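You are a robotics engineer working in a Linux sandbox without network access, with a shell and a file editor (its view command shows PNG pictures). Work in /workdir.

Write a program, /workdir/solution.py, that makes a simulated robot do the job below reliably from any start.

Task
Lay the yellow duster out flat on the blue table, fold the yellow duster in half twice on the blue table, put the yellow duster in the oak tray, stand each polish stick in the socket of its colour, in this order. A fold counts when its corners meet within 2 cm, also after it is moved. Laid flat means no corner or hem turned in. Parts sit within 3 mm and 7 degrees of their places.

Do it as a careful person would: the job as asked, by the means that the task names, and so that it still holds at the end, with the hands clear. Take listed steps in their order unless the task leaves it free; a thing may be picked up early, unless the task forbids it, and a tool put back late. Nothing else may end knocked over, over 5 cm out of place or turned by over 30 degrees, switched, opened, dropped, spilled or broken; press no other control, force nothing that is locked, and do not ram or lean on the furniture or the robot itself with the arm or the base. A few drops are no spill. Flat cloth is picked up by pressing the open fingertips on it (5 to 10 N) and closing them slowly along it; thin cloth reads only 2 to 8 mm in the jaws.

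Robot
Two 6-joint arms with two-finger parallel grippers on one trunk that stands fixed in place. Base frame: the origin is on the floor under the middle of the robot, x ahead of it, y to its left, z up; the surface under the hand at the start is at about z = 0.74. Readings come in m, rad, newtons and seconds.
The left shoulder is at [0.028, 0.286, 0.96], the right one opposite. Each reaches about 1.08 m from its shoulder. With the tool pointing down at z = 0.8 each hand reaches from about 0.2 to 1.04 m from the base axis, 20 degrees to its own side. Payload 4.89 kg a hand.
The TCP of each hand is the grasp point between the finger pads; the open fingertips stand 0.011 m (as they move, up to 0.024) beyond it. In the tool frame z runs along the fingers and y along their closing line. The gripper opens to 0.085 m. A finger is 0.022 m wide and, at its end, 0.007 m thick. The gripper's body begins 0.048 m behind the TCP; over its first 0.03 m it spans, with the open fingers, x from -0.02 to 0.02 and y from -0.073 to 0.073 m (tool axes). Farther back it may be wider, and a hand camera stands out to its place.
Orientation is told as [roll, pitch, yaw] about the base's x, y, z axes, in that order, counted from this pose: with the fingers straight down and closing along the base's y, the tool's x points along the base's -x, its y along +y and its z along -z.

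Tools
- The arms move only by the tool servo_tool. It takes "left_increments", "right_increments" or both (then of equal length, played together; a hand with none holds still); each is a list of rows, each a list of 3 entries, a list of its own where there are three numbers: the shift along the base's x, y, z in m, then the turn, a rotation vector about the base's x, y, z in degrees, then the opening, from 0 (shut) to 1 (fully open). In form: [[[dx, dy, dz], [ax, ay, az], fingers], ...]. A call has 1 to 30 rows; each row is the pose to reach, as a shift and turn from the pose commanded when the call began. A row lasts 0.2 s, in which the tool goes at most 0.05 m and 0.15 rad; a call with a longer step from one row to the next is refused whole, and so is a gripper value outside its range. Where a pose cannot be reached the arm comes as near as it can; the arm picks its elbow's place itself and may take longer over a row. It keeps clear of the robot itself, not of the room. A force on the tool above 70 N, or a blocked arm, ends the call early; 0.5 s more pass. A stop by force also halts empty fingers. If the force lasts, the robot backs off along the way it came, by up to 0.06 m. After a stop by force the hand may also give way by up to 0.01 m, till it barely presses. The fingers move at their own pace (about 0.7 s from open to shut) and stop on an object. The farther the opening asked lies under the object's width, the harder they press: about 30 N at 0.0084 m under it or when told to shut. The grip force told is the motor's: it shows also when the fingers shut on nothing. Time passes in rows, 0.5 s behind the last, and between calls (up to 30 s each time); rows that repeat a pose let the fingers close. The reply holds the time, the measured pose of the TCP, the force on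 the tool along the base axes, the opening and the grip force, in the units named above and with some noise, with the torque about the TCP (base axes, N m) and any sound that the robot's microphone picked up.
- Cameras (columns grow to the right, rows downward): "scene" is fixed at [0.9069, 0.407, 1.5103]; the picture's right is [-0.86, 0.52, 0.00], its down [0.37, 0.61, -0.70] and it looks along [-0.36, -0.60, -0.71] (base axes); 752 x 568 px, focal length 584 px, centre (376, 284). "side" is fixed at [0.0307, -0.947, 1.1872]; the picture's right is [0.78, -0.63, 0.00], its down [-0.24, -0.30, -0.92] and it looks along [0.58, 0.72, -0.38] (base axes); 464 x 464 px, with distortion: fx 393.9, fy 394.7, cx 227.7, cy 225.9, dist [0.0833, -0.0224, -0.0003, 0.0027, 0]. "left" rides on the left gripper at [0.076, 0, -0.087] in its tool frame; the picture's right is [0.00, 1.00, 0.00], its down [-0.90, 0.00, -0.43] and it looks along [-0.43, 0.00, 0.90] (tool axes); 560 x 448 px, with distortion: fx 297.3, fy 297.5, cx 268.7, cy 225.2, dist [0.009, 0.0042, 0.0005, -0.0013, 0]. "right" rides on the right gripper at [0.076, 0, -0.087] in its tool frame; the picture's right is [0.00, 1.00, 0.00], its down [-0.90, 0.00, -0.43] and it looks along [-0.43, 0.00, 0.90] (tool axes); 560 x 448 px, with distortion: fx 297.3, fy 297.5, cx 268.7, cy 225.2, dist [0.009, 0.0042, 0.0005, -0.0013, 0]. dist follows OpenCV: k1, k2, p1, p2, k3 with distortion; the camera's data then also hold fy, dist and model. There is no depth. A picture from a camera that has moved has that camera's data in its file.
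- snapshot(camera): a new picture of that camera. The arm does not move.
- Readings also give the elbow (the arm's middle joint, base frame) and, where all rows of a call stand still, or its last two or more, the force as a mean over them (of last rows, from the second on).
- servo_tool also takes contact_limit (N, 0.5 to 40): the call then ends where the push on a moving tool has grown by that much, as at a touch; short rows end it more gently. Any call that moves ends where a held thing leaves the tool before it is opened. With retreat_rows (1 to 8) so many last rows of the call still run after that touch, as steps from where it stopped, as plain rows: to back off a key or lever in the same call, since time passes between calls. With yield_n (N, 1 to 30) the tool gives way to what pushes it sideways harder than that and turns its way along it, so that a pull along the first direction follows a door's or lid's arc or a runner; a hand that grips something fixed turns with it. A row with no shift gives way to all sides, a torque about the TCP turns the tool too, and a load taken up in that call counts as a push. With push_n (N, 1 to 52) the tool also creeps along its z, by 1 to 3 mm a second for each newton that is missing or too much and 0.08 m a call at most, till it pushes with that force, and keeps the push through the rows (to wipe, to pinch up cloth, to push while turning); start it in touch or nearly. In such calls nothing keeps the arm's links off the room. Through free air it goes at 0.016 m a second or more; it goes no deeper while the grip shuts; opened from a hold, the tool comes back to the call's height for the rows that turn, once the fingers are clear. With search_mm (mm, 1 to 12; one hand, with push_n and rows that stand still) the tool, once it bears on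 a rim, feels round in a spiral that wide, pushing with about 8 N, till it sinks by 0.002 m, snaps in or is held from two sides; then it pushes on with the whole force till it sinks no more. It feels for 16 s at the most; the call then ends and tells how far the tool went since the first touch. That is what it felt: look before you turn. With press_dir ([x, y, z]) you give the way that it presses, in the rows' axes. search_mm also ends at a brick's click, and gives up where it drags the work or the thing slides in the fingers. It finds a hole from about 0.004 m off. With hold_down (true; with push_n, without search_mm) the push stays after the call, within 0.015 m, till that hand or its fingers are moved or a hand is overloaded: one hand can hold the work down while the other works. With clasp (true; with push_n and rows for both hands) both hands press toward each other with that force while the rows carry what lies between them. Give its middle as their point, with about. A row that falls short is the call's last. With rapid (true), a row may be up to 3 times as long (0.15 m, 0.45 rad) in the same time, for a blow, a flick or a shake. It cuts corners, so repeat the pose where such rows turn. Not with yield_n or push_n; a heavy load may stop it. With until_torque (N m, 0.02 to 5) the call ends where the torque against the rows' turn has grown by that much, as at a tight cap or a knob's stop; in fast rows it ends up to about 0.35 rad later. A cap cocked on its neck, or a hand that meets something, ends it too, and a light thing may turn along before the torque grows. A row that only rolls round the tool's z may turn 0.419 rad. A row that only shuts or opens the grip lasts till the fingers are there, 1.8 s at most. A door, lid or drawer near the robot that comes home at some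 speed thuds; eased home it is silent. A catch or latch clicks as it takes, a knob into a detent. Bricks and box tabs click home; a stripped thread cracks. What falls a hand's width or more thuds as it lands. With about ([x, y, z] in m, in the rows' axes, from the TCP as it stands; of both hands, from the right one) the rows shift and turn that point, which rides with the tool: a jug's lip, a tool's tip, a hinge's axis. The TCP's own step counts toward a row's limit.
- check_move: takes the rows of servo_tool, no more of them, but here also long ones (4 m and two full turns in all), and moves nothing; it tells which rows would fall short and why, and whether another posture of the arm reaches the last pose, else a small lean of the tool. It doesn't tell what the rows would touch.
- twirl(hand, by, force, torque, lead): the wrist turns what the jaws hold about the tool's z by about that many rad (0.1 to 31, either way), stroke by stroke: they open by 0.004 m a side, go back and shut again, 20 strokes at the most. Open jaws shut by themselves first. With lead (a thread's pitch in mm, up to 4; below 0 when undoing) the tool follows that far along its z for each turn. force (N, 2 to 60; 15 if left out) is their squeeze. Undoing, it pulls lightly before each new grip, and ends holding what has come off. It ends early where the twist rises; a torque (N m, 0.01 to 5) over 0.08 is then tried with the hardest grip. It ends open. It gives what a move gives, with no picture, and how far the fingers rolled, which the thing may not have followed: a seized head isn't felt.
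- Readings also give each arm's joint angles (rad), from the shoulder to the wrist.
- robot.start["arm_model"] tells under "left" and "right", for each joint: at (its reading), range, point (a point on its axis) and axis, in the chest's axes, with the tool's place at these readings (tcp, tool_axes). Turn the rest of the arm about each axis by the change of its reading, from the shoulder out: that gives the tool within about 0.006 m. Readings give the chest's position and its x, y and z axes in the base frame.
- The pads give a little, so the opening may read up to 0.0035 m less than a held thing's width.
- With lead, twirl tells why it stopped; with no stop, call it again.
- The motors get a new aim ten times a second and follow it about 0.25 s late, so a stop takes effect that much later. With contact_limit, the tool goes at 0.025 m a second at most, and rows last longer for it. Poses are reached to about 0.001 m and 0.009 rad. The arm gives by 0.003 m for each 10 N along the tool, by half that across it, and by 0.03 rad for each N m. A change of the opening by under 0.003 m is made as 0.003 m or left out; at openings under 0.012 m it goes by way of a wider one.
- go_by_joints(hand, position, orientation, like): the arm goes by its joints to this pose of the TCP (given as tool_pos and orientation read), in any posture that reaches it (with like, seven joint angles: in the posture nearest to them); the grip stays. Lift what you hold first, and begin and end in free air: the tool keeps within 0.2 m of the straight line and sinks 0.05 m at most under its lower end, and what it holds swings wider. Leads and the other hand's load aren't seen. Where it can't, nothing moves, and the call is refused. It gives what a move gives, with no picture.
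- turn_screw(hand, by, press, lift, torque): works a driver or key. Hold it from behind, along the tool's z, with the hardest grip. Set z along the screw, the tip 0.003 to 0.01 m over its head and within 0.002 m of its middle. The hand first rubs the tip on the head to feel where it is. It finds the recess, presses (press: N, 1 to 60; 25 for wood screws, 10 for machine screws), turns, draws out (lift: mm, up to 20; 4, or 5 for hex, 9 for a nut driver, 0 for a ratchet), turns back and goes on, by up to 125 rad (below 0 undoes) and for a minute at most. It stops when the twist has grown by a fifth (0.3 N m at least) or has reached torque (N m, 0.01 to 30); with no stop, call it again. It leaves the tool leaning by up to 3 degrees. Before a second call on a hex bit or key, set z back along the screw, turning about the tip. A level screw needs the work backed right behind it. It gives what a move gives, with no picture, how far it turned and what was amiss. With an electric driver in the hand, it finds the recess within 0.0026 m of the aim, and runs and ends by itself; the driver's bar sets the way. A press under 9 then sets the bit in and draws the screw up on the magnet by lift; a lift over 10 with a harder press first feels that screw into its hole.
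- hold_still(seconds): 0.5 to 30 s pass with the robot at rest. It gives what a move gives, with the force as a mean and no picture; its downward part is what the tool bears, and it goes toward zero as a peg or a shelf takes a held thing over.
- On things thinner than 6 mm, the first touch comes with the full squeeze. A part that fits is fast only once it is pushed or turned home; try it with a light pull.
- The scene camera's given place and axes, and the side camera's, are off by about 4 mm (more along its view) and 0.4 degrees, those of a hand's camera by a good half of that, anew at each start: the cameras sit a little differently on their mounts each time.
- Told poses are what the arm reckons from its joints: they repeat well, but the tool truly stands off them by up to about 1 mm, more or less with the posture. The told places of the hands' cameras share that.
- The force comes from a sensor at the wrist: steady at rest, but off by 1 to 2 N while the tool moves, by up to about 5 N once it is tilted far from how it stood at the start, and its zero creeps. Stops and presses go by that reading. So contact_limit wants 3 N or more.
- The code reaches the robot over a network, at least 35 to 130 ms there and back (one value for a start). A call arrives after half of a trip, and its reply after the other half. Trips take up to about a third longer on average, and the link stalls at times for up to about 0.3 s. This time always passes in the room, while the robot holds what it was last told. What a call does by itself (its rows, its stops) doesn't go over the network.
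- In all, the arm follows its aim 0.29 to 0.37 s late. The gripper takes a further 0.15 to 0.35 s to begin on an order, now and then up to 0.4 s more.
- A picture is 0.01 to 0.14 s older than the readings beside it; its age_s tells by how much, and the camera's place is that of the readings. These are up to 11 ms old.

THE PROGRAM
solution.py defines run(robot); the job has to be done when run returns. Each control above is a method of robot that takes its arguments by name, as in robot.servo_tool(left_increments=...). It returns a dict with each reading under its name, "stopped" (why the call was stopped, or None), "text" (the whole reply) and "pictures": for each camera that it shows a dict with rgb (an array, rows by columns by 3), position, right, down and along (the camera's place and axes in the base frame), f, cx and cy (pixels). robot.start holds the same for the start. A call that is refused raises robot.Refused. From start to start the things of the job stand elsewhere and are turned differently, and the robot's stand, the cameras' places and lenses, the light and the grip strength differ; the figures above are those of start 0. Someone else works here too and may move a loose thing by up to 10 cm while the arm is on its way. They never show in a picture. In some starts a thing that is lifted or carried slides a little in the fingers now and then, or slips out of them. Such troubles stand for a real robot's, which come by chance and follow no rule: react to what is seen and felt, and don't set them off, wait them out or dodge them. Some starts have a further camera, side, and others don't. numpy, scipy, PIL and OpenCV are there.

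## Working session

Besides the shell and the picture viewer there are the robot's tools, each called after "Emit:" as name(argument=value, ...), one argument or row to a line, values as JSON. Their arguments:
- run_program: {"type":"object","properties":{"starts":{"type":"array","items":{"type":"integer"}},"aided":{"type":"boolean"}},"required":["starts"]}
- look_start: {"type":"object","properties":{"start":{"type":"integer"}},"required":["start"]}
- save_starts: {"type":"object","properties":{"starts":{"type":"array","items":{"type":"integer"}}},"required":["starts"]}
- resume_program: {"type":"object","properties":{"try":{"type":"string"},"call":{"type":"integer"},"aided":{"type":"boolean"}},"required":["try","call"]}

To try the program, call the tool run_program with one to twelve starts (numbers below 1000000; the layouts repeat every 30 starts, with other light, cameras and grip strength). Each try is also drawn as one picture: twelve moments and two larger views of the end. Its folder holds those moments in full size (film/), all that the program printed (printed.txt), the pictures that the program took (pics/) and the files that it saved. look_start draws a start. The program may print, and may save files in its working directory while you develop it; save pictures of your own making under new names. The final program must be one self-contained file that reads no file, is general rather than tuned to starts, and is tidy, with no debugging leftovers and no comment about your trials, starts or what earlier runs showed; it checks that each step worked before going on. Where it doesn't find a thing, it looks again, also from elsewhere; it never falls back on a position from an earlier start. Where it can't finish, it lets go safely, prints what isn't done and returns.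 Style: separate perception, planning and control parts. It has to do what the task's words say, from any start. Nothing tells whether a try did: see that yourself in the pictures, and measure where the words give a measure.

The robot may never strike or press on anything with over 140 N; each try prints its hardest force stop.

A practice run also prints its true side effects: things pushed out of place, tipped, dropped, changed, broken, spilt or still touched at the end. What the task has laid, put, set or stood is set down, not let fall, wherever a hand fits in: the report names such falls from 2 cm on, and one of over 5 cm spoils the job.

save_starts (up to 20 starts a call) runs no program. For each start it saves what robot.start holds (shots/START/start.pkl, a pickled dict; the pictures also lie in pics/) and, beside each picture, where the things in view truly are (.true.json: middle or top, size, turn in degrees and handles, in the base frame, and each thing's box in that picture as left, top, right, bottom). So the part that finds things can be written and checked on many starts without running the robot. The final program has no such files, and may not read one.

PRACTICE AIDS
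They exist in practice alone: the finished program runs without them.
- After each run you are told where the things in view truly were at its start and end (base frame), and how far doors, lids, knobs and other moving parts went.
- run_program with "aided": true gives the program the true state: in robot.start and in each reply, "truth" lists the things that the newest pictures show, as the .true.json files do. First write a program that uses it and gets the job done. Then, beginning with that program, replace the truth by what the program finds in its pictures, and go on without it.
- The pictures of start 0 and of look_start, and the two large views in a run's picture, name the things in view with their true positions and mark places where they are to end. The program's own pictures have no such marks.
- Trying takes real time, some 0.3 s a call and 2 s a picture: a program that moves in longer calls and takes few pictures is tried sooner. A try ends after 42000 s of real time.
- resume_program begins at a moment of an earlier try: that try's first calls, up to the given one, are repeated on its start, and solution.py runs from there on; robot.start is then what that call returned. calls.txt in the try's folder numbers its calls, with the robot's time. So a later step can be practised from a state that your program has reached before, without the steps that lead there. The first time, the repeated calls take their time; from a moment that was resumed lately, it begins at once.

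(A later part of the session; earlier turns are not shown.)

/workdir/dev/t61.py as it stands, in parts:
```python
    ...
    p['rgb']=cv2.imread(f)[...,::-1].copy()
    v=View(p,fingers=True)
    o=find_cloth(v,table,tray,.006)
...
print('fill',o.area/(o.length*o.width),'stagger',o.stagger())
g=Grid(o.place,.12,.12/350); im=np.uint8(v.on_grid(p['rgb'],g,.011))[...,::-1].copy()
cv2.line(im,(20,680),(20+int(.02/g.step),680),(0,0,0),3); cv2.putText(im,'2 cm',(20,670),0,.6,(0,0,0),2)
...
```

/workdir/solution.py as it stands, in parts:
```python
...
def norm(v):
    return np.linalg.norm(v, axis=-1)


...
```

```bash
cd /workdir && sed -i "s/v=View(p,fingers=True)$/v=View(p,fingers=True); rgb=p['rgb']/; s/v.on_grid(p\['rgb'\],g/v.on_grid(rgb,g/" dev/t61.py && python3 dev/t61.py runs/105_start547 | tail -1; sed -n 1835,2062p solution.py
```

```text
fill 0.9342112836179474 stagger 0.013029025357877574
        self.arms.play({hand: [pose.moved(direction * w / 2, np.sin(norm(pose.lean)) * w / 2).open(w)
                               for w in np.linspace(0.014, PINCH_OPENING, 6)] for hand, pose in down.items()})
        self.arms.rise(hands)
        self.held = [pose.point[:2] for pose in down.values()] if len(hands) == 2 else []

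    def hang_by_one_hand(self, hand):
        """Lets the duster hang out and lays it down aslant; returns where it will be."""
        track = track_aslant(self.lane, hand)
        self.swing([hand], *track[0])
        self.arms.carry_cloth(track_ways(track[1:], 0, [hand]), 0.13)
        self.spread_out([hand], np.zeros(2))
        return (track[0][0] + 1.5 * track[-1][0]) / 2.5

    def hang_by_both_hands(self):
        """Draws the hanging duster taut between the hands and lays it down over the table's edge."""
        arms, aloft = self.arms, (self.lane.at(0.05), HANG_HEIGHT)
        if self.swing(HANDS, *aloft):
            arms.draw_taut(track_ways([aloft], 0.4))
        span = self.span() - 0.01
        lane = self.lane.for_span(span)
        track = track_over_edge(lane)
        if not all(arms.holds_cloth(hand) for hand in HANDS):
            track = [(lane.at(lane.reach - 0.08), 0.05), *track[-2:]]
        arms.carry_cloth(track_ways(track, span), 0.11)
        self.spread_out(HANDS, AHEAD)
        return lane.at(lane.reach - 0.14)

    def drag(self, ways, goal):
        self.arms.drag(ways)
        self.held, self.missed = [], []
        return self.scene.locate_cloth(goal)

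    def slide(self, outline, shift):
        """Draws the duster over the table, which pulls out ridges and unrolls a trailing hem."""
        ways = plan_slide(outline, shift)
        return self.drag(ways, outline.place + shift) if ways else outline

    def smooth(self, outline):
        """Draws the duster clear of the table's edge.

        A nearly flat one is then drawn back, which pulls out the fingers' ridge, and has its corners stroked.
        """
        nearly_flat = outline.cover > 0.75
        if (room := outline.points[:, 0].min() - self.lane.near) < (0.055 if nearly_flat else 0.01):
            outline = self.slide(outline, ((0.09 if nearly_flat else 0.06) - max(room, -0.02)) * AHEAD)
        if outline.cover > 0.8:
            room = outline.points[:, 0].min() - self.lane.near
            outline = self.slide(outline, -np.clip(room - 0.02, 0.02, 0.1) * AHEAD)
        if outline.cover > 0.93:
            for hand, way in smoothing_strokes(outline):
                if all(clear_of(pose.point, self.scene.obstacles(), 0.03) for pose in way):
                    self.arms.stroke(hand, way)
            outline = self.scene.locate_cloth()
        return outline

    def turn(self, outline, facing, goal=None):
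        """Turns the duster so that what faces this heading will face the lane's; None if the arms cannot."""
        goal = self.lane.home if goal is None else goal
        ways = plan_turn(outline, wrap(self.lane.facing - facing), goal, self.scene.has_room)
        return ways and self.drag(ways, goal)

    def has_room(self, lift):
        return all(self.scene.has_room(hold.place) for hold in lift.holds.values())

    def two_hand_lift(self, outline, turns_left=2):
        """The most promising lift by both hands, for which the duster may first be turned; or None."""
        turn_cost = 0.6 if turns_left < 2 else 0.06 if outline.cover > 0.42 else 0.15
        for right, left in hem_pairs(outline, self.lane, self.held, self.missed, turn_cost):
            lift = pair_lift(outline, right, left, self.lane)
            if lift and self.has_room(lift):
                return lift
            if turns_left and (after := self.turn(outline, facing_of(left.place, right.place))):
                return self.two_hand_lift(after, turns_left - 1)
        return None

    def one_hand_lift(self, outline):
        lift = None
        for lift in one_hand_lifts(outline, self.missed, self.loose_side):
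            if self.has_room(lift):
                break
        if lift is None:
            raise Trouble("the duster is out of reach")
        return lift

    def lay_flat(self):
        """Hangs the duster by what look like two of its corners and lays it down, again and again until it is flat.

        One that is folded small, or gets no flatter, is hung from one hand.
        """
        scene, best, stalled = self.scene, 0.0, 0
        outline = scene.locate_cloth()
        for _ in range(ROUNDS):
            if self.sticks.clear_away(self.lane):
                outline = scene.locate_cloth()
            if lies_flat(outline):
                return
            stalled = 0 if outline.cover > min(best + 0.04, 0.7) else stalled + 1
            best = max(best, outline.cover)
            by_one_hand = stalled >= 4 or self.loose_side.any()
            lift = not by_one_hand and self.two_hand_lift(outline) or self.one_hand_lift(scene.cloth)
            if not self.take(*lift, PINCH_PUSH):
                outline = scene.locate_cloth()
            elif len(lift.holds) == 1:
                outline, best = scene.locate_cloth(self.hang_by_one_hand(*lift.holds)), 0.0
            else:
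                outline = self.smooth(scene.locate_cloth(self.hang_by_both_hands()))
        if not lies_flat(outline):
            raise Trouble("the duster could not be laid flat")

    def turn_curl_away(self):
        """Turns the flat duster if the corner that would end on top curls up, since it would not meet the others."""
        for _ in range(3):
            curls = self.scene.corner_height(TOP_CORNER) >= 0.008
            if not (curls and self.turn(self.scene.cloth, self.lane.facing + np.pi / 2)):
                return
            self.lay_flat()

    def fold_once(self, eye):
        """Pinches both ends of the crease, so that the halves hang side by side, and lays them down on each other."""
        track = laying_track(self.lane.at(0), AHEAD, EDGE_PROFILE)
        for _ in range(4):
            outline = self.scene.locate_cloth(hand=eye)
            holds = first_fold_holds(outline, FOLD_INSETS[self.spoilt_folds % len(FOLD_INSETS)])
            facing = facing_of(holds["left"].place, holds["right"].place)
            lift = Lift(holds, press_poses(holds, PINCH_OPENING, cameras_out(facing)))
            if lift.poses is None or not self.has_room(lift):
                self.turn(outline, facing)
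            elif self.take(*lift, PINCH_PUSH):
                span = self.span()
                self.swing(HANDS, *track[0])
                self.arms.carry_cloth(track_ways(track, span, trail=FIRST_TRAIL), 0.09)
                self.arms.slip_off(HANDS)
                break
        folded = is_folded(self.scene.locate_cloth(track[-1][0] - AHEAD * CLOTH_SIDE / 5, 0.42, 0.006, eye), 1)
        self.spoilt_folds += not folded
        return folded

    def take_strip(self, fold):
        """Pinches up a ridge at the strip's side and follows it to the middle, where a pinch would take one layer."""
        hand, hold = fold.hand, Hold(fold.pinch.point[:2], fold.pinch.closing, np.zeros(2))
        if not self.take({hand: hold}, {hand: fold.pinch}, DEEP_PUSH, firmly=False):
            return False
        for pose in fold.clamps:
            if not self.arms.step_along(hand, pose):
                self.arms.let_go([hand], 0.016)
                return False
        return True

    def lies_folded(self, outline, floor=0.0):
        """Whether the duster is folded twice with its corners together; one rolled under props the others up."""
        return is_folded(outline, 2) and self.scene.corner_height(self.loose_side) < floor + 0.016

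    def fold_again(self, eye):
        """Lifts the strip by its middle and lays its halves on each other; the new crease is left standing up."""
        for _ in range(4):
            outline = self.scene.locate_cloth(hand=eye)
            fold = plan_second_fold(outline, self.lane, self.scene.tray)
            if fold is None or not self.scene.has_room(fold.pinch.point[:2]):
                self.slide(outline, self.lane.home - outline.place)
            elif self.take_strip(fold):
                self.arms.carry_cloth({fold.hand: fold.way}, 0.09)
                self.arms.let_go([fold.hand])
                self.loose_side = -AHEAD - LEFTWARD
                return self.lies_folded(self.scene.locate_cloth(fold.place, 0.33, 0.006, eye))
        return False

    def fold_twice(self):
        scene, cloth = self.scene, self.scene.cloth
        eye = nearer_hand(cloth.place)
        scene.calibrate(eye, scene.cloth_in, [look_pose(eye, cloth.place, 0.5, yaw)[0]
                                              for yaw in half_turn(eye, cloth.place, cloth.along)])
        return self.fold_once(eye) and self.fold_again(eye)

    def raise_crease(self, outline):
        """Pinches the second crease up at one end; it stays raised when it is let go."""
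        hold = crease_corner_hold(outline)
        hand = nearer_hand(hold.place)
        poses = press_poses({hand: hold}, CREASE_OPENING, cameras_out(0))
        if poses and self.take({hand: hold}, poses, CREASE_PUSH, firmly=False):
            self.spread_out([hand], hold.closing)

    def put_in_tray(self):
        """Takes the folded duster by its second crease and draws it into the tray over the rim."""
        arms, scene = self.arms, self.scene
        for _ in range(4):
            tray, outline = scene.locate_tray(), scene.locate_cloth(None, 0.33, 0.006)
            scoop = is_folded(outline, 2) and plan_scoop(outline, tray)
            if not scoop:
                return False
            hand = scoop.hand
            if arms.scoop(hand, scoop.approach, scoop.closing):
                arms.carry_cloth({hand: [scoop.lifted, scoop.way_into(tray)[0]]}, 0.09)
                seen = find_tray(arms.view(hand), scene.table)
                if seen and norm(seen.place - tray.place) > 0.015:
                    tray = seen
                arms.carry_cloth({hand: scoop.way_into(tray)}, 0.08)
                arms.slip_off([hand])
                self.loose_side = -scoop.inward - across(scoop.inward)
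                outline = scene.locate_cloth(tray.place, 0.33, 0.011, hand)
                inside = all(depth_in(tray.border(), point) > 0.004 for point in outline.points)
                return inside and self.lies_folded(outline, TRAY_FLOOR)
            arms.slip_off([hand])
            self.raise_crease(scene.locate_cloth(None, 0.33, 0.006))
        return False

    def finish(self):
        """Lays out, folds and stows the duster; if a fold or the stowing goes wrong it starts afresh."""
        for _ in range(ATTEMPTS):
            self.lay_flat()
            self.turn_curl_away()
            if self.fold_twice() and self.put_in_tray():
                return
            print("The duster did not come out truly folded.")
        raise Trouble("a fold did not come out true")


def run(robot):
    arms, undone = Arms(robot), ["the duster is not folded and in the tray", "the sticks are not all in their sockets"]
    try:
        scene = Scene(arms)
        sticks = StickWork(arms, scene)
        ClothWork(arms, scene, sticks).finish()
        undone.pop(0)
        sticks.insert_all()
        print("Done: the duster is folded and in the tray, and the sticks stand in their sockets.")
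    except (Trouble, robot.Refused) as trouble:
        print(f"Stopped because {trouble}: {' and '.join(undone)}.")
    arms.withdraw()
```

View /workdir/v/tray_547.jpg

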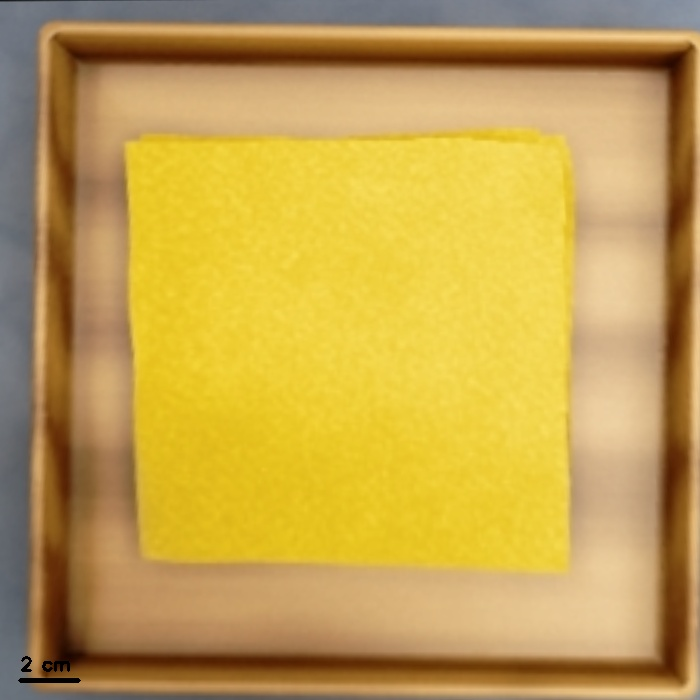

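Emit:
run_program(
  starts=[556,557,558,559,560,561,568,569,570,571,572,573],
)

```text
start 556: the program ran to its end; ended at 767 s after 348 calls; force stops 0; side effects: none; picture: runs/106_start556/film.png
truly, at the start (base frame, m): yellow duster middle [0.676, -0.016, 0.755], its own corners [[0.703, 0.058, 0.741], [0.761, -0.072, 0.741], [0.624, -0.021, 0.774], [0.628, 0.049, 0.741]], 37% lying open; blue table top [0.848, -0.255, 0.74], turned -90.0 degrees; duster tray top [0.658, -0.493, 0.745], turned -90.0 degrees; red polish stick middle [0.848, 0.073, 0.77], turned 2.0 degrees; white polish stick middle [0.809, -0.076, 0.77], turned 45.0 degrees; green polish stick middle [0.943, 0.149, 0.77], turned 56.0 degrees; blue polish stick middle [0.92, -0.044, 0.77], turned 124.0 degrees; oak tray middle [0.658, -0.493, 0.754], turned -90.0 degrees; polish stick stand middle [0.838, -0.545, 0.754], turned -90.0 degrees
truly, at the end (base frame, m): yellow duster middle [0.652, -0.495, 0.749], its own corners [[0.58, -0.426, 0.748], [0.58, -0.431, 0.751], [0.577, -0.436, 0.746], [0.581, -0.427, 0.746]], 27% lying open; blue table top [0.848, -0.255, 0.74], turned -90.0 degrees; duster tray top [0.658, -0.493, 0.745], turned -90.0 degrees; red polish stick middle [0.838, -0.473, 0.778], turned 13.0 degrees; white polish stick middle [0.838, -0.521, 0.778], turned 46.0 degrees; green polish stick middle [0.838, -0.568, 0.778], turned 56.0 degrees; blue polish stick middle [0.838, -0.616, 0.778], turned 124.0 degrees; oak tray middle [0.658, -0.493, 0.754], turned -90.0 degrees
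Done: the duster is folded and in the tray, and the sticks stand in their sockets.

start 557: the program ran to its end; ended at 916 s after 408 calls; force stops 0; side effects: none; picture: runs/106_start557/film.png
truly, at the start (base frame, m): yellow duster middle [0.526, 0.129, 0.756], its own corners [[0.556, 0.213, 0.742], [0.607, 0.066, 0.741], [0.456, 0.131, 0.75], [0.486, 0.214, 0.741]], 37% lying open; blue table top [0.698, -0.105, 0.74], turned -90.0 degrees; duster tray top [0.531, -0.332, 0.745], turned -90.0 degrees; red polish stick middle [0.715, 0.077, 0.77], turned -50.0 degrees; white polish stick middle [0.791, 0.108, 0.77], turned -143.0 degrees; green polish stick middle [0.747, 0.195, 0.77], turned -133.0 degrees; blue polish stick middle [0.693, 0.234, 0.77], turned -48.0 degrees; oak tray middle [0.531, -0.332, 0.754], turned -90.0 degrees; polish stick stand middle [0.688, -0.395, 0.754], turned -90.0 degrees
truly, at the end (base frame, m): yellow duster middle [0.531, -0.335, 0.749], its own corners [[0.462, -0.268, 0.75], [0.465, -0.266, 0.746], [0.468, -0.262, 0.747], [0.465, -0.261, 0.75]], 27% lying open; blue table top [0.698, -0.105, 0.74], turned -90.0 degrees; duster tray top [0.531, -0.332, 0.745], turned -90.0 degrees; red polish stick middle [0.688, -0.324, 0.778], turned -51.0 degrees; white polish stick middle [0.688, -0.37, 0.778], turned -143.0 degrees; green polish stick middle [0.688, -0.419, 0.778], turned -132.0 degrees; blue polish stick middle [0.688, -0.467, 0.778], turned -48.0 degrees; oak tray middle [0.531, -0.332, 0.754], turned -90.0 degrees
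The duster did not come out truly folded.
Done: the duster is folded and in the tray, and the sticks stand in their sockets.

start 558: the program ran to its end; ended at 610 s after 289 calls; force stops 0; side effects: none; picture: runs/106_start558/film.png
truly, at the start (base frame, m): yellow duster middle [0.593, 0.196, 0.756], its own corners [[0.636, 0.254, 0.741], [0.654, 0.116, 0.741], [0.543, 0.202, 0.758], [0.564, 0.272, 0.741]], 36% lying open; blue table top [0.798, -0.055, 0.74], turned -90.0 degrees; duster tray top [0.581, -0.349, 0.745], turned -93.0 degrees; red polish stick middle [0.769, 0.073, 0.77], turned 71.0 degrees; white polish stick middle [0.627, 0.339, 0.77], turned 174.0 degrees; green polish stick middle [0.654, 0.044, 0.77], turned 56.0 degrees; blue polish stick middle [0.816, 0.331, 0.77], turned -62.0 degrees; polish stick stand middle [0.788, -0.345, 0.754], turned -90.0 degrees; oak tray middle [0.581, -0.349, 0.754], turned -93.0 degrees
truly, at the end (base frame, m): yellow duster middle [0.578, -0.354, 0.749], its own corners [[0.515, -0.281, 0.756], [0.519, -0.276, 0.748], [0.518, -0.277, 0.747], [0.515, -0.282, 0.746]], 27% lying open; blue table top [0.798, -0.055, 0.74], turned -90.0 degrees; duster tray top [0.581, -0.349, 0.745], turned -93.0 degrees; red polish stick middle [0.789, -0.273, 0.778], turned 73.0 degrees; white polish stick middle [0.788, -0.321, 0.778], turned 172.0 degrees; green polish stick middle [0.788, -0.37, 0.778], turned 57.0 degrees; blue polish stick middle [0.788, -0.417, 0.778], turned -61.0 degrees; oak tray middle [0.581, -0.349, 0.754], turned -93.0 degrees
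Done: the duster is folded and in the tray, and the sticks stand in their sockets.

start 559: the program ran to its end; ended at 1539 s after 673 calls; force stops 0; side effects: none; picture: runs/106_start559/film.png
truly, at the start (base frame, m): yellow duster middle [0.578, 0.098, 0.757], its own corners [[0.622, 0.159, 0.741], [0.639, 0.02, 0.741], [0.536, 0.099, 0.78], [0.534, 0.18, 0.741]], 35% lying open; blue table top [0.698, -0.155, 0.74], turned -90.0 degrees; duster tray top [0.506, -0.451, 0.745], turned -79.0 degrees; red polish stick middle [0.834, 0.266, 0.77], turned 13.0 degrees; white polish stick middle [0.773, 0.183, 0.77], turned -106.0 degrees; green polish stick middle [0.659, 0.271, 0.77], turned 123.0 degrees; blue polish stick middle [0.846, 0.024, 0.77], turned 50.0 degrees; oak tray middle [0.506, -0.451, 0.754], turned -79.0 degrees; polish stick stand middle [0.688, -0.445, 0.754], turned -90.0 degrees
truly, at the end (base frame, m): yellow duster middle [0.501, -0.454, 0.749], its own corners [[0.425, -0.397, 0.746], [0.422, -0.398, 0.747], [0.419, -0.402, 0.751], [0.42, -0.404, 0.746]], 27% lying open; blue table top [0.698, -0.155, 0.74], turned -90.0 degrees; duster tray top [0.506, -0.451, 0.745], turned -79.0 degrees; red polish stick middle [0.688, -0.374, 0.778], turned 12.0 degrees; white polish stick middle [0.688, -0.421, 0.778], turned -105.0 degrees; green polish stick middle [0.688, -0.47, 0.778], turned 124.0 degrees; blue polish stick middle [0.688, -0.517, 0.778], turned 50.0 degrees; oak tray middle [0.506, -0.451, 0.754], turned -79.0 degrees; polish stick stand middle [0.688, -0.445, 0.754], turned -90.0 degrees
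The duster did not come out truly folded.
The duster did not come out truly folded.
Done: the duster is folded and in the tray, and the sticks stand in their sockets.

start 560: the program ran to its end; ended at 1732 s after 720 calls; force stops 0; side effects: none; picture: runs/106_start560/film.png
truly, at the start (base frame, m): yellow duster middle [0.422, 0.202, 0.758], its own corners [[0.493, 0.262, 0.746], [0.456, 0.099, 0.741], [0.38, 0.213, 0.79], [0.399, 0.28, 0.741]], 34% lying open; blue table top [0.648, -0.105, 0.74], turned -90.0 degrees; duster tray top [0.455, -0.336, 0.745], turned -82.0 degrees; red polish stick middle [0.629, 0.119, 0.77], turned 38.0 degrees; white polish stick middle [0.738, 0.212, 0.77], turned -51.0 degrees; green polish stick middle [0.77, 0.059, 0.77], turned 168.0 degrees; blue polish stick middle [0.673, 0.033, 0.77], turned 98.0 degrees; polish stick stand middle [0.638, -0.395, 0.754], turned -90.0 degrees; oak tray middle [0.455, -0.336, 0.754], turned -82.0 degrees
truly, at the end (base frame, m): yellow duster middle [0.453, -0.335, 0.749], its own corners [[0.381, -0.27, 0.748], [0.378, -0.269, 0.749], [0.376, -0.274, 0.75], [0.382, -0.275, 0.746]], 27% lying open; blue table top [0.648, -0.105, 0.74], turned -90.0 degrees; duster tray top [0.455, -0.336, 0.745], turned -82.0 degrees; red polish stick middle [0.638, -0.323, 0.778], turned 35.0 degrees; white polish stick middle [0.638, -0.371, 0.778], turned -51.0 degrees; green polish stick middle [0.638, -0.418, 0.778], turned 169.0 degrees; blue polish stick middle [0.638, -0.466, 0.778], turned 99.0 degrees; oak tray middle [0.455, -0.336, 0.754], turned -82.0 degrees; polish stick stand middle [0.638, -0.395, 0.754], turned -90.0 degrees
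The duster slipped out of a hand.
The duster did not come out truly folded.
The duster did not come out truly folded.
The duster did not come out truly folded.
Done: the duster is folded and in the tray, and the sticks stand in their sockets.

start 561: the program ran to its end; ended at 678 s after 332 calls; force stops 0; side effects: none; picture: runs/106_start561/film.png
truly, at the start (base frame, m): yellow duster middle [0.456, 0.145, 0.758], its own corners [[0.505, 0.198, 0.741], [0.517, 0.066, 0.741], [0.404, 0.154, 0.772], [0.429, 0.22, 0.741]], 35% lying open; blue table top [0.698, -0.105, 0.74], turned -90.0 degrees; duster tray top [0.524, -0.312, 0.745], turned -98.0 degrees; red polish stick middle [0.776, -0.013, 0.77], turned -79.0 degrees; white polish stick middle [0.578, -0.034, 0.77], turned -114.0 degrees; green polish stick middle [0.832, 0.256, 0.77], turned 6.0 degrees; blue polish stick middle [0.702, 0.341, 0.77], turned -57.0 degrees; oak tray middle [0.524, -0.312, 0.754], turned -98.0 degrees; polish stick stand middle [0.688, -0.395, 0.754], turned -90.0 degrees
truly, at the end (base frame, m): yellow duster middle [0.522, -0.312, 0.749], its own corners [[0.468, -0.233, 0.756], [0.473, -0.228, 0.751], [0.471, -0.23, 0.748], [0.469, -0.233, 0.746]], 27% lying open; blue table top [0.698, -0.105, 0.74], turned -90.0 degrees; duster tray top [0.524, -0.312, 0.745], turned -98.0 degrees; red polish stick middle [0.689, -0.323, 0.778], turned -79.0 degrees; white polish stick middle [0.688, -0.37, 0.778], turned -114.0 degrees; green polish stick middle [0.688, -0.42, 0.778], turned 8.0 degrees; blue polish stick middle [0.689, -0.467, 0.778], turned -57.0 degrees; oak tray middle [0.524, -0.312, 0.754], turned -98.0 degrees
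Done: the duster is folded and in the tray, and the sticks stand in their sockets.

start 568: the program ran to its end; ended at 667 s after 327 calls; force stops 0; side effects: none; picture: runs/106_start568/film.png
truly, at the start (base frame, m): yellow duster middle [0.633, 0.122, 0.758], its own corners [[0.694, 0.174, 0.741], [0.7, 0.04, 0.741], [0.572, 0.111, 0.781], [0.598, 0.17, 0.741]], 34% lying open; blue table top [0.848, -0.155, 0.74], turned -90.0 degrees; duster tray top [0.636, -0.372, 0.745], turned -89.0 degrees; red polish stick middle [0.863, 0.199, 0.77], turned 41.0 degrees; white polish stick middle [0.746, -0.032, 0.77], turned -109.0 degrees; green polish stick middle [0.81, 0.312, 0.77], turned 68.0 degrees; blue polish stick middle [0.97, -0.09, 0.77], turned -96.0 degrees; oak tray middle [0.636, -0.372, 0.754], turned -89.0 degrees
truly, at the end (base frame, m): yellow duster middle [0.627, -0.374, 0.749], its own corners [[0.556, -0.307, 0.748], [0.564, -0.308, 0.746], [0.554, -0.314, 0.752], [0.553, -0.306, 0.75]], 27% lying open; blue table top [0.848, -0.155, 0.74], turned -90.0 degrees; duster tray top [0.636, -0.372, 0.745], turned -89.0 degrees; red polish stick middle [0.838, -0.374, 0.778], turned 41.0 degrees; white polish stick middle [0.838, -0.42, 0.778], turned -108.0 degrees; green polish stick middle [0.839, -0.469, 0.778], turned 69.0 degrees; blue polish stick middle [0.838, -0.517, 0.778], turned -96.0 degrees; oak tray middle [0.636, -0.372, 0.754], turned -89.0 degrees
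Done: the duster is folded and in the tray, and the sticks stand in their sockets.

start 569: the program ran to its end; ended at 742 s after 345 calls; force stops 0; side effects: none; picture: runs/106_start569/film.png
truly, at the start (base frame, m): yellow duster middle [0.541, 0.213, 0.761], its own corners [[0.607, 0.247, 0.741], [0.56, 0.114, 0.741], [0.497, 0.223, 0.783], [0.532, 0.286, 0.741]], 31% lying open; blue table top [0.698, -0.005, 0.74], turned -90.0 degrees; duster tray top [0.506, -0.329, 0.745], turned -104.0 degrees; red polish stick middle [0.901, 0.128, 0.77], turned 175.0 degrees; white polish stick middle [0.737, 0.235, 0.77], turned 159.0 degrees; green polish stick middle [0.557, 0.377, 0.77], turned -45.0 degrees; blue polish stick middle [0.759, 0.4, 0.77], turned 103.0 degrees; polish stick stand middle [0.688, -0.295, 0.754], turned -90.0 degrees; oak tray middle [0.506, -0.329, 0.754], turned -104.0 degrees
truly, at the end (base frame, m): yellow duster middle [0.504, -0.333, 0.749], its own corners [[0.453, -0.25, 0.758], [0.458, -0.247, 0.749], [0.457, -0.244, 0.748], [0.458, -0.249, 0.746]], 27% lying open; blue table top [0.698, -0.005, 0.74], turned -90.0 degrees; duster tray top [0.506, -0.329, 0.745], turned -104.0 degrees; red polish stick middle [0.688, -0.223, 0.778], turned 173.0 degrees; white polish stick middle [0.688, -0.272, 0.778], turned 159.0 degrees; green polish stick middle [0.688, -0.319, 0.778], turned -45.0 degrees; blue polish stick middle [0.689, -0.368, 0.778], turned 103.0 degrees; oak tray middle [0.506, -0.329, 0.754], turned -104.0 degrees
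Done: the duster is folded and in the tray, and the sticks stand in their sockets.

start 570: the program ran to its end; ended at 872 s after 403 calls; force stops 0; side effects: none; picture: runs/106_start570/film.png
truly, at the start (base frame, m): yellow duster middle [0.487, -0.053, 0.76], its own corners [[0.517, 0.044, 0.742], [0.574, -0.115, 0.741], [0.405, -0.068, 0.77], [0.454, 0.042, 0.741]], 35% lying open; blue table top [0.698, -0.255, 0.74], turned -90.0 degrees; duster tray top [0.517, -0.584, 0.745], turned -97.0 degrees; red polish stick middle [0.795, 0.106, 0.77], turned 141.0 degrees; white polish stick middle [0.885, -0.003, 0.77], turned 74.0 degrees; green polish stick middle [0.699, 0.087, 0.77], turned -125.0 degrees; blue polish stick middle [0.632, 0.179, 0.77], turned -30.0 degrees; oak tray middle [0.517, -0.584, 0.754], turned -97.0 degrees; polish stick stand middle [0.688, -0.545, 0.754], turned -90.0 degrees
truly, at the end (base frame, m): yellow duster middle [0.514, -0.586, 0.749], its own corners [[0.461, -0.505, 0.747], [0.463, -0.502, 0.749], [0.458, -0.509, 0.758], [0.456, -0.509, 0.746]], 27% lying open; blue table top [0.698, -0.255, 0.74], turned -90.0 degrees; duster tray top [0.517, -0.584, 0.745], turned -97.0 degrees; red polish stick middle [0.688, -0.472, 0.778], turned 145.0 degrees; white polish stick middle [0.689, -0.521, 0.778], turned 167.0 degrees; green polish stick middle [0.689, -0.569, 0.778], turned -124.0 degrees; blue polish stick middle [0.688, -0.617, 0.778], turned -32.0 degrees; oak tray middle [0.517, -0.584, 0.754], turned -97.0 degrees; polish stick stand middle [0.688, -0.545, 0.754], turned -90.0 degrees
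A stick slipped out of the fingers; it is looked for and taken again.
Done: the duster is folded and in the tray, and the sticks stand in their sockets.

start 571: the program ran to its end; ended at 572 s after 289 calls; force stops 0; side effects: none; picture: runs/106_start571/film.png
truly, at the start (base frame, m): yellow duster middle [0.486, 0.227, 0.758], its own corners [[0.535, 0.279, 0.741], [0.533, 0.14, 0.741], [0.447, 0.232, 0.782], [0.448, 0.306, 0.741]], 35% lying open; blue table top [0.648, -0.055, 0.74], turned -90.0 degrees; duster tray top [0.464, -0.326, 0.745], turned -95.0 degrees; red polish stick middle [0.619, 0.07, 0.77], turned -119.0 degrees; white polish stick middle [0.634, 0.364, 0.77], turned -109.0 degrees; green polish stick middle [0.709, 0.196, 0.77], turned -141.0 degrees; blue polish stick middle [0.727, 0.38, 0.77], turned 157.0 degrees; oak tray middle [0.464, -0.326, 0.754], turned -95.0 degrees; polish stick stand middle [0.638, -0.345, 0.754], turned -90.0 degrees
truly, at the end (base frame, m): yellow duster middle [0.465, -0.328, 0.749], its own corners [[0.41, -0.252, 0.754], [0.411, -0.247, 0.75], [0.407, -0.249, 0.748], [0.404, -0.253, 0.746]], 27% lying open; blue table top [0.648, -0.055, 0.74], turned -90.0 degrees; duster tray top [0.464, -0.326, 0.745], turned -95.0 degrees; red polish stick middle [0.638, -0.273, 0.778], turned -120.0 degrees; white polish stick middle [0.638, -0.321, 0.778], turned -107.0 degrees; green polish stick middle [0.638, -0.368, 0.778], turned -142.0 degrees; blue polish stick middle [0.638, -0.416, 0.778], turned 157.0 degrees; oak tray middle [0.464, -0.326, 0.754], turned -95.0 degrees; polish stick stand middle [0.638, -0.345, 0.754], turned -90.0 degrees
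Done: the duster is folded and in the tray, and the sticks stand in their sockets.

start 572: the program ran to its end; ended at 1819 s after 740 calls; force stops 0; side effects: none; picture: runs/106_start572/film.png
truly, at the start (base frame, m): yellow duster middle [0.718, 0.658, 0.768], its own corners [[0.714, 0.7, 0.741], [0.79, 0.6, 0.741], [0.66, 0.626, 0.78], [0.701, 0.708, 0.741]], 22% lying open; blue table top [0.848, 0.345, 0.74], turned -90.0 degrees; duster tray top [0.645, 0.072, 0.745], turned -81.0 degrees; red polish stick middle [0.971, 0.662, 0.77], turned -11.0 degrees; white polish stick middle [0.807, 0.353, 0.77], turned 119.0 degrees; green polish stick middle [0.879, 0.485, 0.77], turned -137.0 degrees; blue polish stick middle [0.76, 0.722, 0.77], turned 41.0 degrees; oak tray middle [0.645, 0.072, 0.754], turned -81.0 degrees
truly, at the end (base frame, m): yellow duster middle [0.642, 0.069, 0.749], its own corners [[0.565, 0.129, 0.75], [0.566, 0.13, 0.752], [0.564, 0.126, 0.753], [0.566, 0.125, 0.748]], 27% lying open; blue table top [0.848, 0.345, 0.74], turned -90.0 degrees; duster tray top [0.645, 0.072, 0.745], turned -81.0 degrees; red polish stick middle [0.838, 0.126, 0.778], turned -11.0 degrees; white polish stick middle [0.838, 0.078, 0.778], turned 120.0 degrees; green polish stick middle [0.838, 0.031, 0.778], turned -143.0 degrees; blue polish stick middle [0.839, -0.017, 0.778], turned 40.0 degrees
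The duster did not come out truly folded.
The duster did not come out truly folded.
Done: the duster is folded and in the tray, and the sticks stand in their sockets.

start 573: the program ran to its end; ended at 591 s after 302 calls; force stops 0; side effects: none; picture: runs/106_start573/film.png
truly, at the start (base frame, m): yellow duster middle [0.432, 0.181, 0.759], its own corners [[0.487, 0.233, 0.741], [0.461, 0.085, 0.741], [0.419, 0.15, 0.766], [0.421, 0.258, 0.751]], 30% lying open; blue table top [0.648, -0.055, 0.74], turned -90.0 degrees; duster tray top [0.452, -0.393, 0.745], turned -81.0 degrees; red polish stick middle [0.74, 0.219, 0.77], turned -138.0 degrees; white polish stick middle [0.717, 0.046, 0.77], turned 5.0 degrees; green polish stick middle [0.536, 0.004, 0.77], turned 135.0 degrees; blue polish stick middle [0.681, 0.404, 0.77], turned 15.0 degrees; polish stick stand middle [0.638, -0.345, 0.754], turned -90.0 degrees; oak tray middle [0.452, -0.393, 0.754], turned -81.0 degrees
truly, at the end (base frame, m): yellow duster middle [0.446, -0.396, 0.749], its own corners [[0.364, -0.346, 0.746], [0.364, -0.343, 0.751], [0.366, -0.339, 0.749], [0.367, -0.336, 0.747]], 27% lying open; blue table top [0.648, -0.055, 0.74], turned -90.0 degrees; duster tray top [0.452, -0.393, 0.745], turned -81.0 degrees; red polish stick middle [0.638, -0.273, 0.778], turned -138.0 degrees; white polish stick middle [0.638, -0.32, 0.778], turned 6.0 degrees; green polish stick middle [0.638, -0.37, 0.778], turned 137.0 degrees; blue polish stick middle [0.638, -0.418, 0.778], turned 14.0 degrees; oak tray middle [0.452, -0.393, 0.754], turned -81.0 degrees
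Done: the duster is folded and in the tray, and the sticks stand in their sockets.
```

```bash
cd /workdir && cmp solution.py solution_v18.py && echo same && ls -d runs/106_* runs/107_* 2>/dev/null; python3 dev/t50.py 106 && python3 - <<'EOF'
import numpy as np
C={556:[[0.58,-0.426,0.748],[0.58,-0.431,0.751],[0.577,-0.436,0.746],[0.581,-0.427,0.746]],
557:[[0.462,-0.268,0.75],[0.465,-0.266,0.746],[0.468,-0.262,0.747],[0.465,-0.261,0.75]],
558:[[0.515,-0.281,0.756],[0.519,-0.276,0.748],[0.518,-0.277,0.747],[0.515,-0.282,0.746]],
559:[[0.425,-0.397,0.746],[0.422,-0.398,0.747],[0.419,-0.402,0.751],[0.42,-0.404,0.746]],
560:[[0.381,-0.27,0.748],[0.378,-0.269,0.749],[0.376,-0.274,0.75],[0.382,-0.275,0.746]],
561:[[0.468,-0.233,0.756],[0.473,-0.228,0.751],[0.471,-0.23,0.748],[0.469,-0.233,0.746]],
568:[[0.556,-0.307,0.748],[0.564,-0.308,0.746],[0.554,-0.314,0.752],[0.553,-0.306,0.75]],
569:[[0.453,-0.25,0.758],[0.458,-0.247,0.749],[0.457,-0.244,0.748],[0.458,-0.249,0.746]],
570:[[0.461,-0.505,0.747],[0.463,-0.502,0.749],[0.458,-0.509,0.758],[0.456,-0.509,0.746]],
571:[[0.41,-0.252,0.754],[0.411,-0.247,0.75],[0.407,-0.249,0.748],[0.404,-0.253,0.746]],
572:[[0.565,0.129,0.75],[0.566,0.13,0.752],[0.564,0.126,0.753],[0.566,0.125,0.748]],
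573:[[0.364,-0.346,0.746],[0.364,-0.343,0.751],[0.366,-0.339,0.749],[0.367,-0.336,0.747]]}
for k,c in C.items():
    c=np.array(c); print(k,round(np.linalg.norm(c[:,None]-c,axis=-1).max()*1e3,1))
EOF
```

```text
same
runs/106_start556
runs/106_start557
runs/106_start558
runs/106_start559
runs/106_start560
runs/106_start561
runs/106_start568
runs/106_start569
runs/106_start570
runs/106_start571
runs/106_start572
runs/106_start573
556 10.6
557 9.0
558 10.3
559 9.3
560 7.8
561 10.0
568 13.1
569 13.0
570 12.4
571 10.0
572 6.4
573 10.5
```

View /workdir/v/stages_106.jpg

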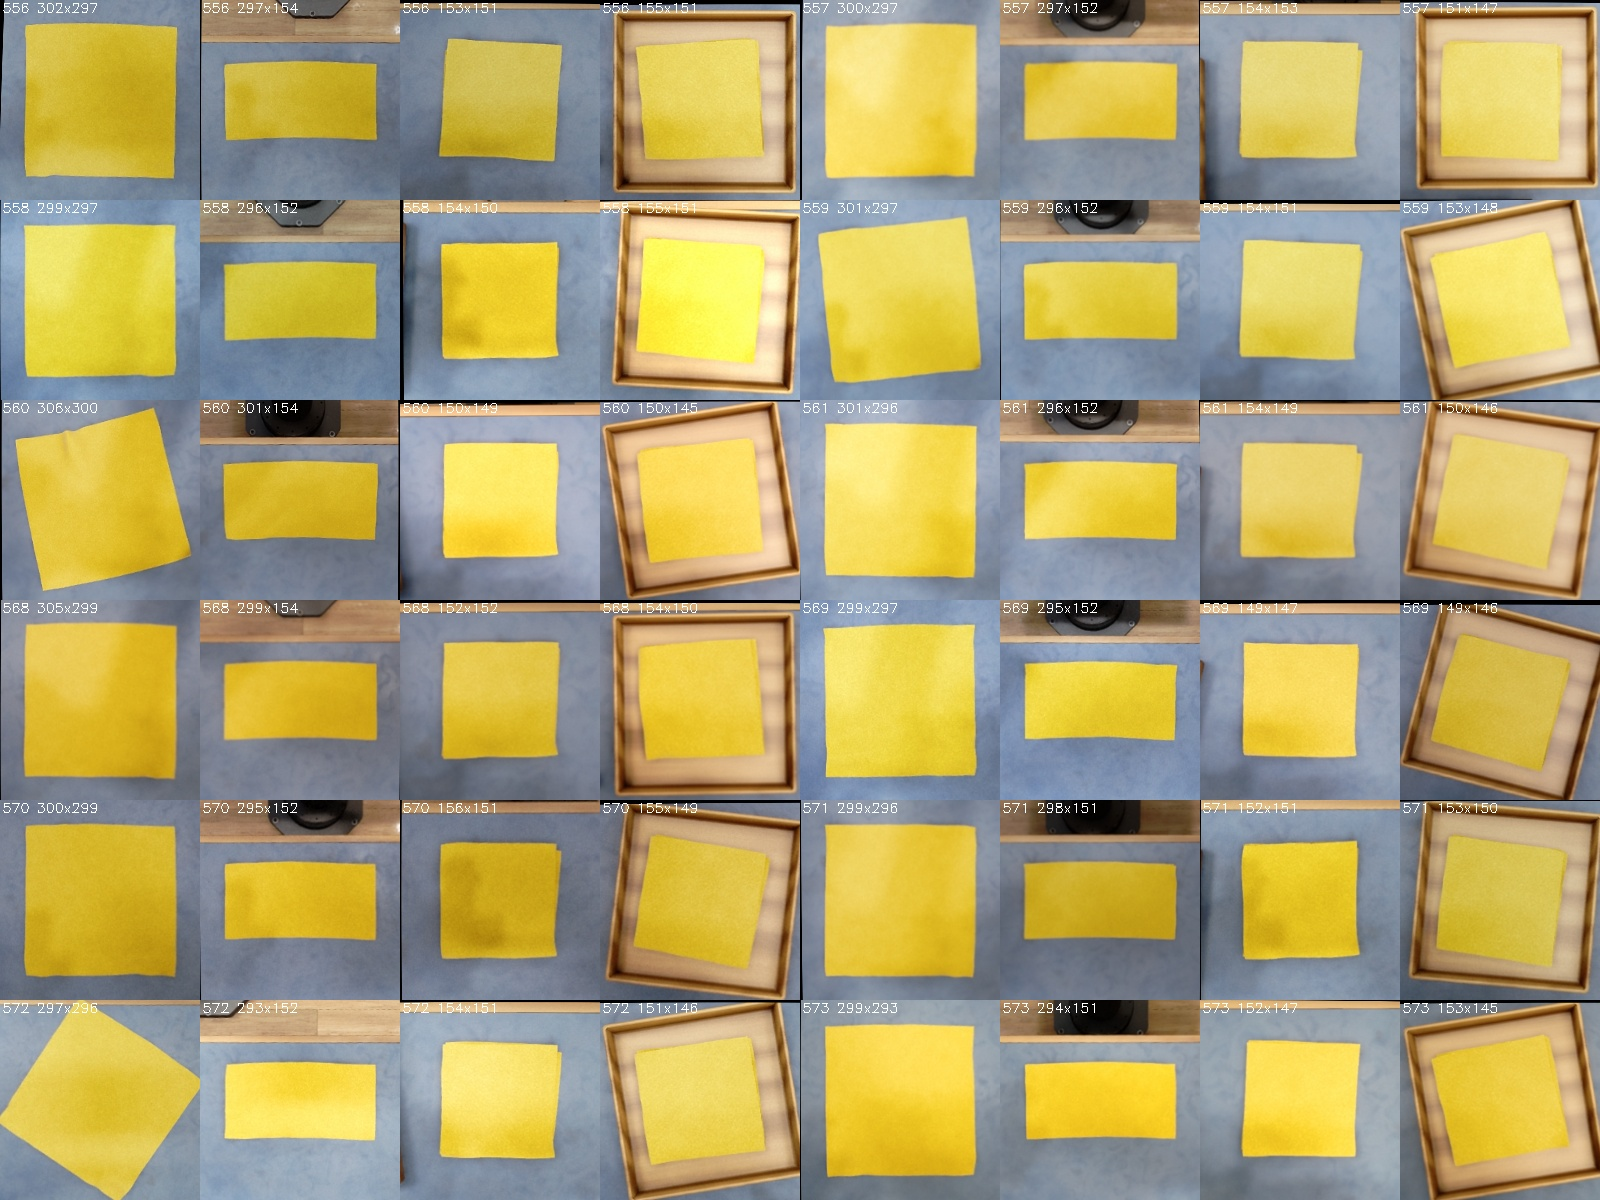

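Emit:
run_program(
  starts=[562,563,564,565,566,567],
)

```text
start 562: the program ran to its end; ended at 684 s after 317 calls; force stops 0; side effects: none; picture: runs/107_start562/film.png
truly, at the start (base frame, m): yellow duster middle [0.52, -0.004, 0.759], its own corners [[0.582, 0.039, 0.741], [0.554, -0.099, 0.741], [0.48, 0.003, 0.791], [0.507, 0.075, 0.741]], 31% lying open; blue table top [0.748, -0.255, 0.74], turned -90.0 degrees; duster tray top [0.536, -0.569, 0.745], turned -94.0 degrees; red polish stick middle [0.721, -0.058, 0.77], turned 165.0 degrees; white polish stick middle [0.839, 0.014, 0.77], turned 119.0 degrees; green polish stick middle [0.737, 0.145, 0.77], turned -117.0 degrees; blue polish stick middle [0.881, -0.174, 0.77], turned -71.0 degrees; polish stick stand middle [0.738, -0.545, 0.754], turned -90.0 degrees; oak tray middle [0.536, -0.569, 0.754], turned -94.0 degrees
truly, at the end (base frame, m): yellow duster middle [0.528, -0.57, 0.749], its own corners [[0.458, -0.504, 0.746], [0.464, -0.499, 0.751], [0.465, -0.495, 0.749], [0.465, -0.494, 0.747]], 28% lying open; blue table top [0.748, -0.255, 0.74], turned -90.0 degrees; duster tray top [0.536, -0.569, 0.745], turned -94.0 degrees; red polish stick middle [0.738, -0.472, 0.778], turned 166.0 degrees; white polish stick middle [0.738, -0.521, 0.778], turned 120.0 degrees; green polish stick middle [0.738, -0.569, 0.778], turned -117.0 degrees; blue polish stick middle [0.738, -0.616, 0.778], turned -72.0 degrees; oak tray middle [0.536, -0.569, 0.754], turned -94.0 degrees
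Done: the duster is folded and in the tray, and the sticks stand in their sockets.

start 563: the program ran to its end; ended at 791 s after 373 calls; force stops 0; side effects: none; picture: runs/107_start563/film.png
truly, at the start (base frame, m): yellow duster middle [0.528, 0.192, 0.756], its own corners [[0.578, 0.254, 0.741], [0.6, 0.12, 0.741], [0.479, 0.199, 0.77], [0.498, 0.257, 0.741]], 36% lying open; blue table top [0.748, -0.105, 0.74], turned -90.0 degrees; duster tray top [0.537, -0.317, 0.745], turned -90.0 degrees; red polish stick middle [0.844, 0.163, 0.77], turned -162.0 degrees; white polish stick middle [0.751, 0.166, 0.77], turned -9.0 degrees; green polish stick middle [0.832, 0.1, 0.77], turned 41.0 degrees; blue polish stick middle [0.665, 0.337, 0.77], turned -72.0 degrees; oak tray middle [0.537, -0.317, 0.754], turned -90.0 degrees; polish stick stand middle [0.738, -0.395, 0.754], turned -90.0 degrees
truly, at the end (base frame, m): yellow duster middle [0.532, -0.32, 0.749], its own corners [[0.464, -0.251, 0.747], [0.461, -0.252, 0.746], [0.457, -0.261, 0.746], [0.462, -0.256, 0.748]], 27% lying open; blue table top [0.748, -0.105, 0.74], turned -90.0 degrees; duster tray top [0.537, -0.317, 0.745], turned -90.0 degrees; red polish stick middle [0.739, -0.323, 0.778], turned -162.0 degrees; white polish stick middle [0.738, -0.372, 0.778], turned -11.0 degrees; green polish stick middle [0.738, -0.419, 0.778], turned 40.0 degrees; blue polish stick middle [0.738, -0.468, 0.778], turned -75.0 degrees; oak tray middle [0.537, -0.317, 0.754], turned -90.0 degrees
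truly, parts that move: door lever turns from 0 (shut) to 40 (open) degrees: -0 at the start, -0 to -0 on the way, -0 at the end
Done: the duster is folded and in the tray, and the sticks stand in their sockets.

start 564: the program ran to its end; ended at 583 s after 300 calls; force stops 0; side effects: none; picture: runs/107_start564/film.png
truly, at the start (base frame, m): yellow duster middle [0.436, 0.198, 0.759], its own corners [[0.476, 0.247, 0.746], [0.463, 0.109, 0.741], [0.401, 0.219, 0.772], [0.432, 0.293, 0.741]], 31% lying open; blue table top [0.648, -0.105, 0.74], turned -90.0 degrees; duster tray top [0.446, -0.379, 0.745], turned -100.0 degrees; red polish stick middle [0.488, -0.026, 0.77], turned 156.0 degrees; white polish stick middle [0.744, 0.093, 0.77], turned -131.0 degrees; green polish stick middle [0.567, 0.374, 0.77], turned 115.0 degrees; blue polish stick middle [0.763, -0.038, 0.77], turned -125.0 degrees; polish stick stand middle [0.638, -0.395, 0.754], turned -90.0 degrees; oak tray middle [0.446, -0.379, 0.754], turned -100.0 degrees
truly, at the end (base frame, m): yellow duster middle [0.441, -0.381, 0.749], its own corners [[0.385, -0.299, 0.748], [0.387, -0.297, 0.749], [0.384, -0.304, 0.75], [0.387, -0.303, 0.746]], 27% lying open; blue table top [0.648, -0.105, 0.74], turned -90.0 degrees; duster tray top [0.446, -0.379, 0.745], turned -100.0 degrees; red polish stick middle [0.638, -0.322, 0.778], turned 155.0 degrees; white polish stick middle [0.638, -0.372, 0.778], turned -131.0 degrees; green polish stick middle [0.639, -0.419, 0.778], turned 115.0 degrees; blue polish stick middle [0.638, -0.467, 0.778], turned -125.0 degrees; oak tray middle [0.446, -0.379, 0.754], turned -100.0 degrees; polish stick stand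 middle [0.638, -0.395, 0.754], turned -90.0 degrees
Done: the duster is folded and in the tray, and the sticks stand in their sockets.

start 565: the program ran to its end; ended at 712 s after 338 calls; force stops 0; side effects: none; picture: runs/107_start565/film.png
truly, at the start (base frame, m): yellow duster middle [0.507, 0.191, 0.759], its own corners [[0.554, 0.25, 0.741], [0.558, 0.11, 0.741], [0.468, 0.203, 0.781], [0.478, 0.275, 0.741]], 33% lying open; blue table top [0.748, -0.105, 0.74], turned -90.0 degrees; duster tray top [0.526, -0.379, 0.745], turned -90.0 degrees; red polish stick middle [0.78, 0.041, 0.77], turned -174.0 degrees; white polish stick middle [0.852, 0.103, 0.77], turned 71.0 degrees; green polish stick middle [0.715, 0.294, 0.77], turned -104.0 degrees; blue polish stick middle [0.771, 0.143, 0.77], turned -19.0 degrees; oak tray middle [0.526, -0.379, 0.754], turned -90.0 degrees; polish stick stand middle [0.738, -0.395, 0.754], turned -90.0 degrees
truly, at the end (base frame, m): yellow duster middle [0.519, -0.381, 0.75], its own corners [[0.451, -0.31, 0.75], [0.447, -0.314, 0.752], [0.444, -0.317, 0.746], [0.451, -0.309, 0.746]], 27% lying open; blue table top [0.748, -0.105, 0.74], turned -90.0 degrees; duster tray top [0.526, -0.379, 0.745], turned -90.0 degrees; red polish stick middle [0.739, -0.323, 0.778], turned -173.0 degrees; white polish stick middle [0.738, -0.371, 0.778], turned 71.0 degrees; green polish stick middle [0.738, -0.42, 0.778], turned -104.0 degrees; blue polish stick middle [0.738, -0.467, 0.778], turned -19.0 degrees; oak tray middle [0.526, -0.379, 0.754], turned -90.0 degrees
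Done: the duster is folded and in the tray, and the sticks stand in their sockets.

start 566: the program ran to its end; ended at 609 s after 306 calls; force stops 0; side effects: none; picture: runs/107_start566/film.png
truly, at the start (base frame, m): yellow duster middle [0.529, 0.141, 0.762], its own corners [[0.578, 0.195, 0.741], [0.581, 0.065, 0.741], [0.497, 0.146, 0.799], [0.495, 0.211, 0.741]], 28% lying open; blue table top [0.748, -0.155, 0.74], turned -90.0 degrees; duster tray top [0.561, -0.339, 0.745], turned -97.0 degrees; red polish stick middle [0.69, -0.042, 0.77], turned -3.0 degrees; white polish stick middle [0.805, 0.134, 0.77], turned 132.0 degrees; green polish stick middle [0.972, -0.088, 0.77], turned 178.0 degrees; blue polish stick middle [0.76, 0.004, 0.77], turned 15.0 degrees; oak tray middle [0.561, -0.339, 0.754], turned -97.0 degrees; polish stick stand middle [0.738, -0.445, 0.754], turned -90.0 degrees
truly, at the end (base frame, m): yellow duster middle [0.559, -0.343, 0.749], its own corners [[0.502, -0.261, 0.747], [0.501, -0.268, 0.746], [0.502, -0.269, 0.751], [0.502, -0.261, 0.749]], 27% lying open; blue table top [0.748, -0.155, 0.74], turned -90.0 degrees; duster tray top [0.561, -0.339, 0.745], turned -97.0 degrees; red polish stick middle [0.738, -0.374, 0.778], turned -2.0 degrees; white polish stick middle [0.738, -0.422, 0.778], turned 131.0 degrees; green polish stick middle [0.738, -0.468, 0.778], turned 177.0 degrees; blue polish stick middle [0.738, -0.516, 0.778], turned 15.0 degrees; oak tray middle [0.561, -0.339, 0.754], turned -97.0 degrees
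Done: the duster is folded and in the tray, and the sticks stand in their sockets.

start 567: the program ran to its end; ended at 1271 s after 537 calls; force stops 0; side effects: none; picture: runs/107_start567/film.png
truly, at the start (base frame, m): yellow duster middle [0.535, 0.213, 0.758], its own corners [[0.603, 0.257, 0.745], [0.553, 0.104, 0.741], [0.501, 0.212, 0.791], [0.499, 0.295, 0.741]], 33% lying open; blue table top [0.698, -0.105, 0.74], turned -90.0 degrees; duster tray top [0.525, -0.44, 0.745], turned -83.0 degrees; red polish stick middle [0.718, 0.099, 0.77], turned 61.0 degrees; white polish stick middle [0.795, 0.0, 0.77], turned -163.0 degrees; green polish stick middle [0.818, 0.249, 0.77], turned 142.0 degrees; blue polish stick middle [0.637, 0.27, 0.77], turned -34.0 degrees; polish stick stand middle [0.688, -0.395, 0.754], turned -90.0 degrees; oak tray middle [0.525, -0.44, 0.754], turned -83.0 degrees
truly, at the end (base frame, m): yellow duster middle [0.521, -0.443, 0.749], its own corners [[0.444, -0.383, 0.756], [0.447, -0.386, 0.746], [0.45, -0.378, 0.746], [0.446, -0.38, 0.748]], 27% lying open; blue table top [0.698, -0.105, 0.74], turned -90.0 degrees; duster tray top [0.525, -0.44, 0.745], turned -83.0 degrees; red polish stick middle [0.689, -0.322, 0.778], turned 61.0 degrees; white polish stick middle [0.688, -0.37, 0.778], turned -164.0 degrees; green polish stick middle [0.689, -0.42, 0.778], turned 143.0 degrees; blue polish stick middle [0.689, -0.467, 0.778], turned -34.0 degrees; oak tray middle [0.525, -0.44, 0.754], turned -83.0 degrees
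The duster did not come out truly folded.
The duster did not come out truly folded.
Done: the duster is folded and in the tray, and the sticks stand in their sockets.
```

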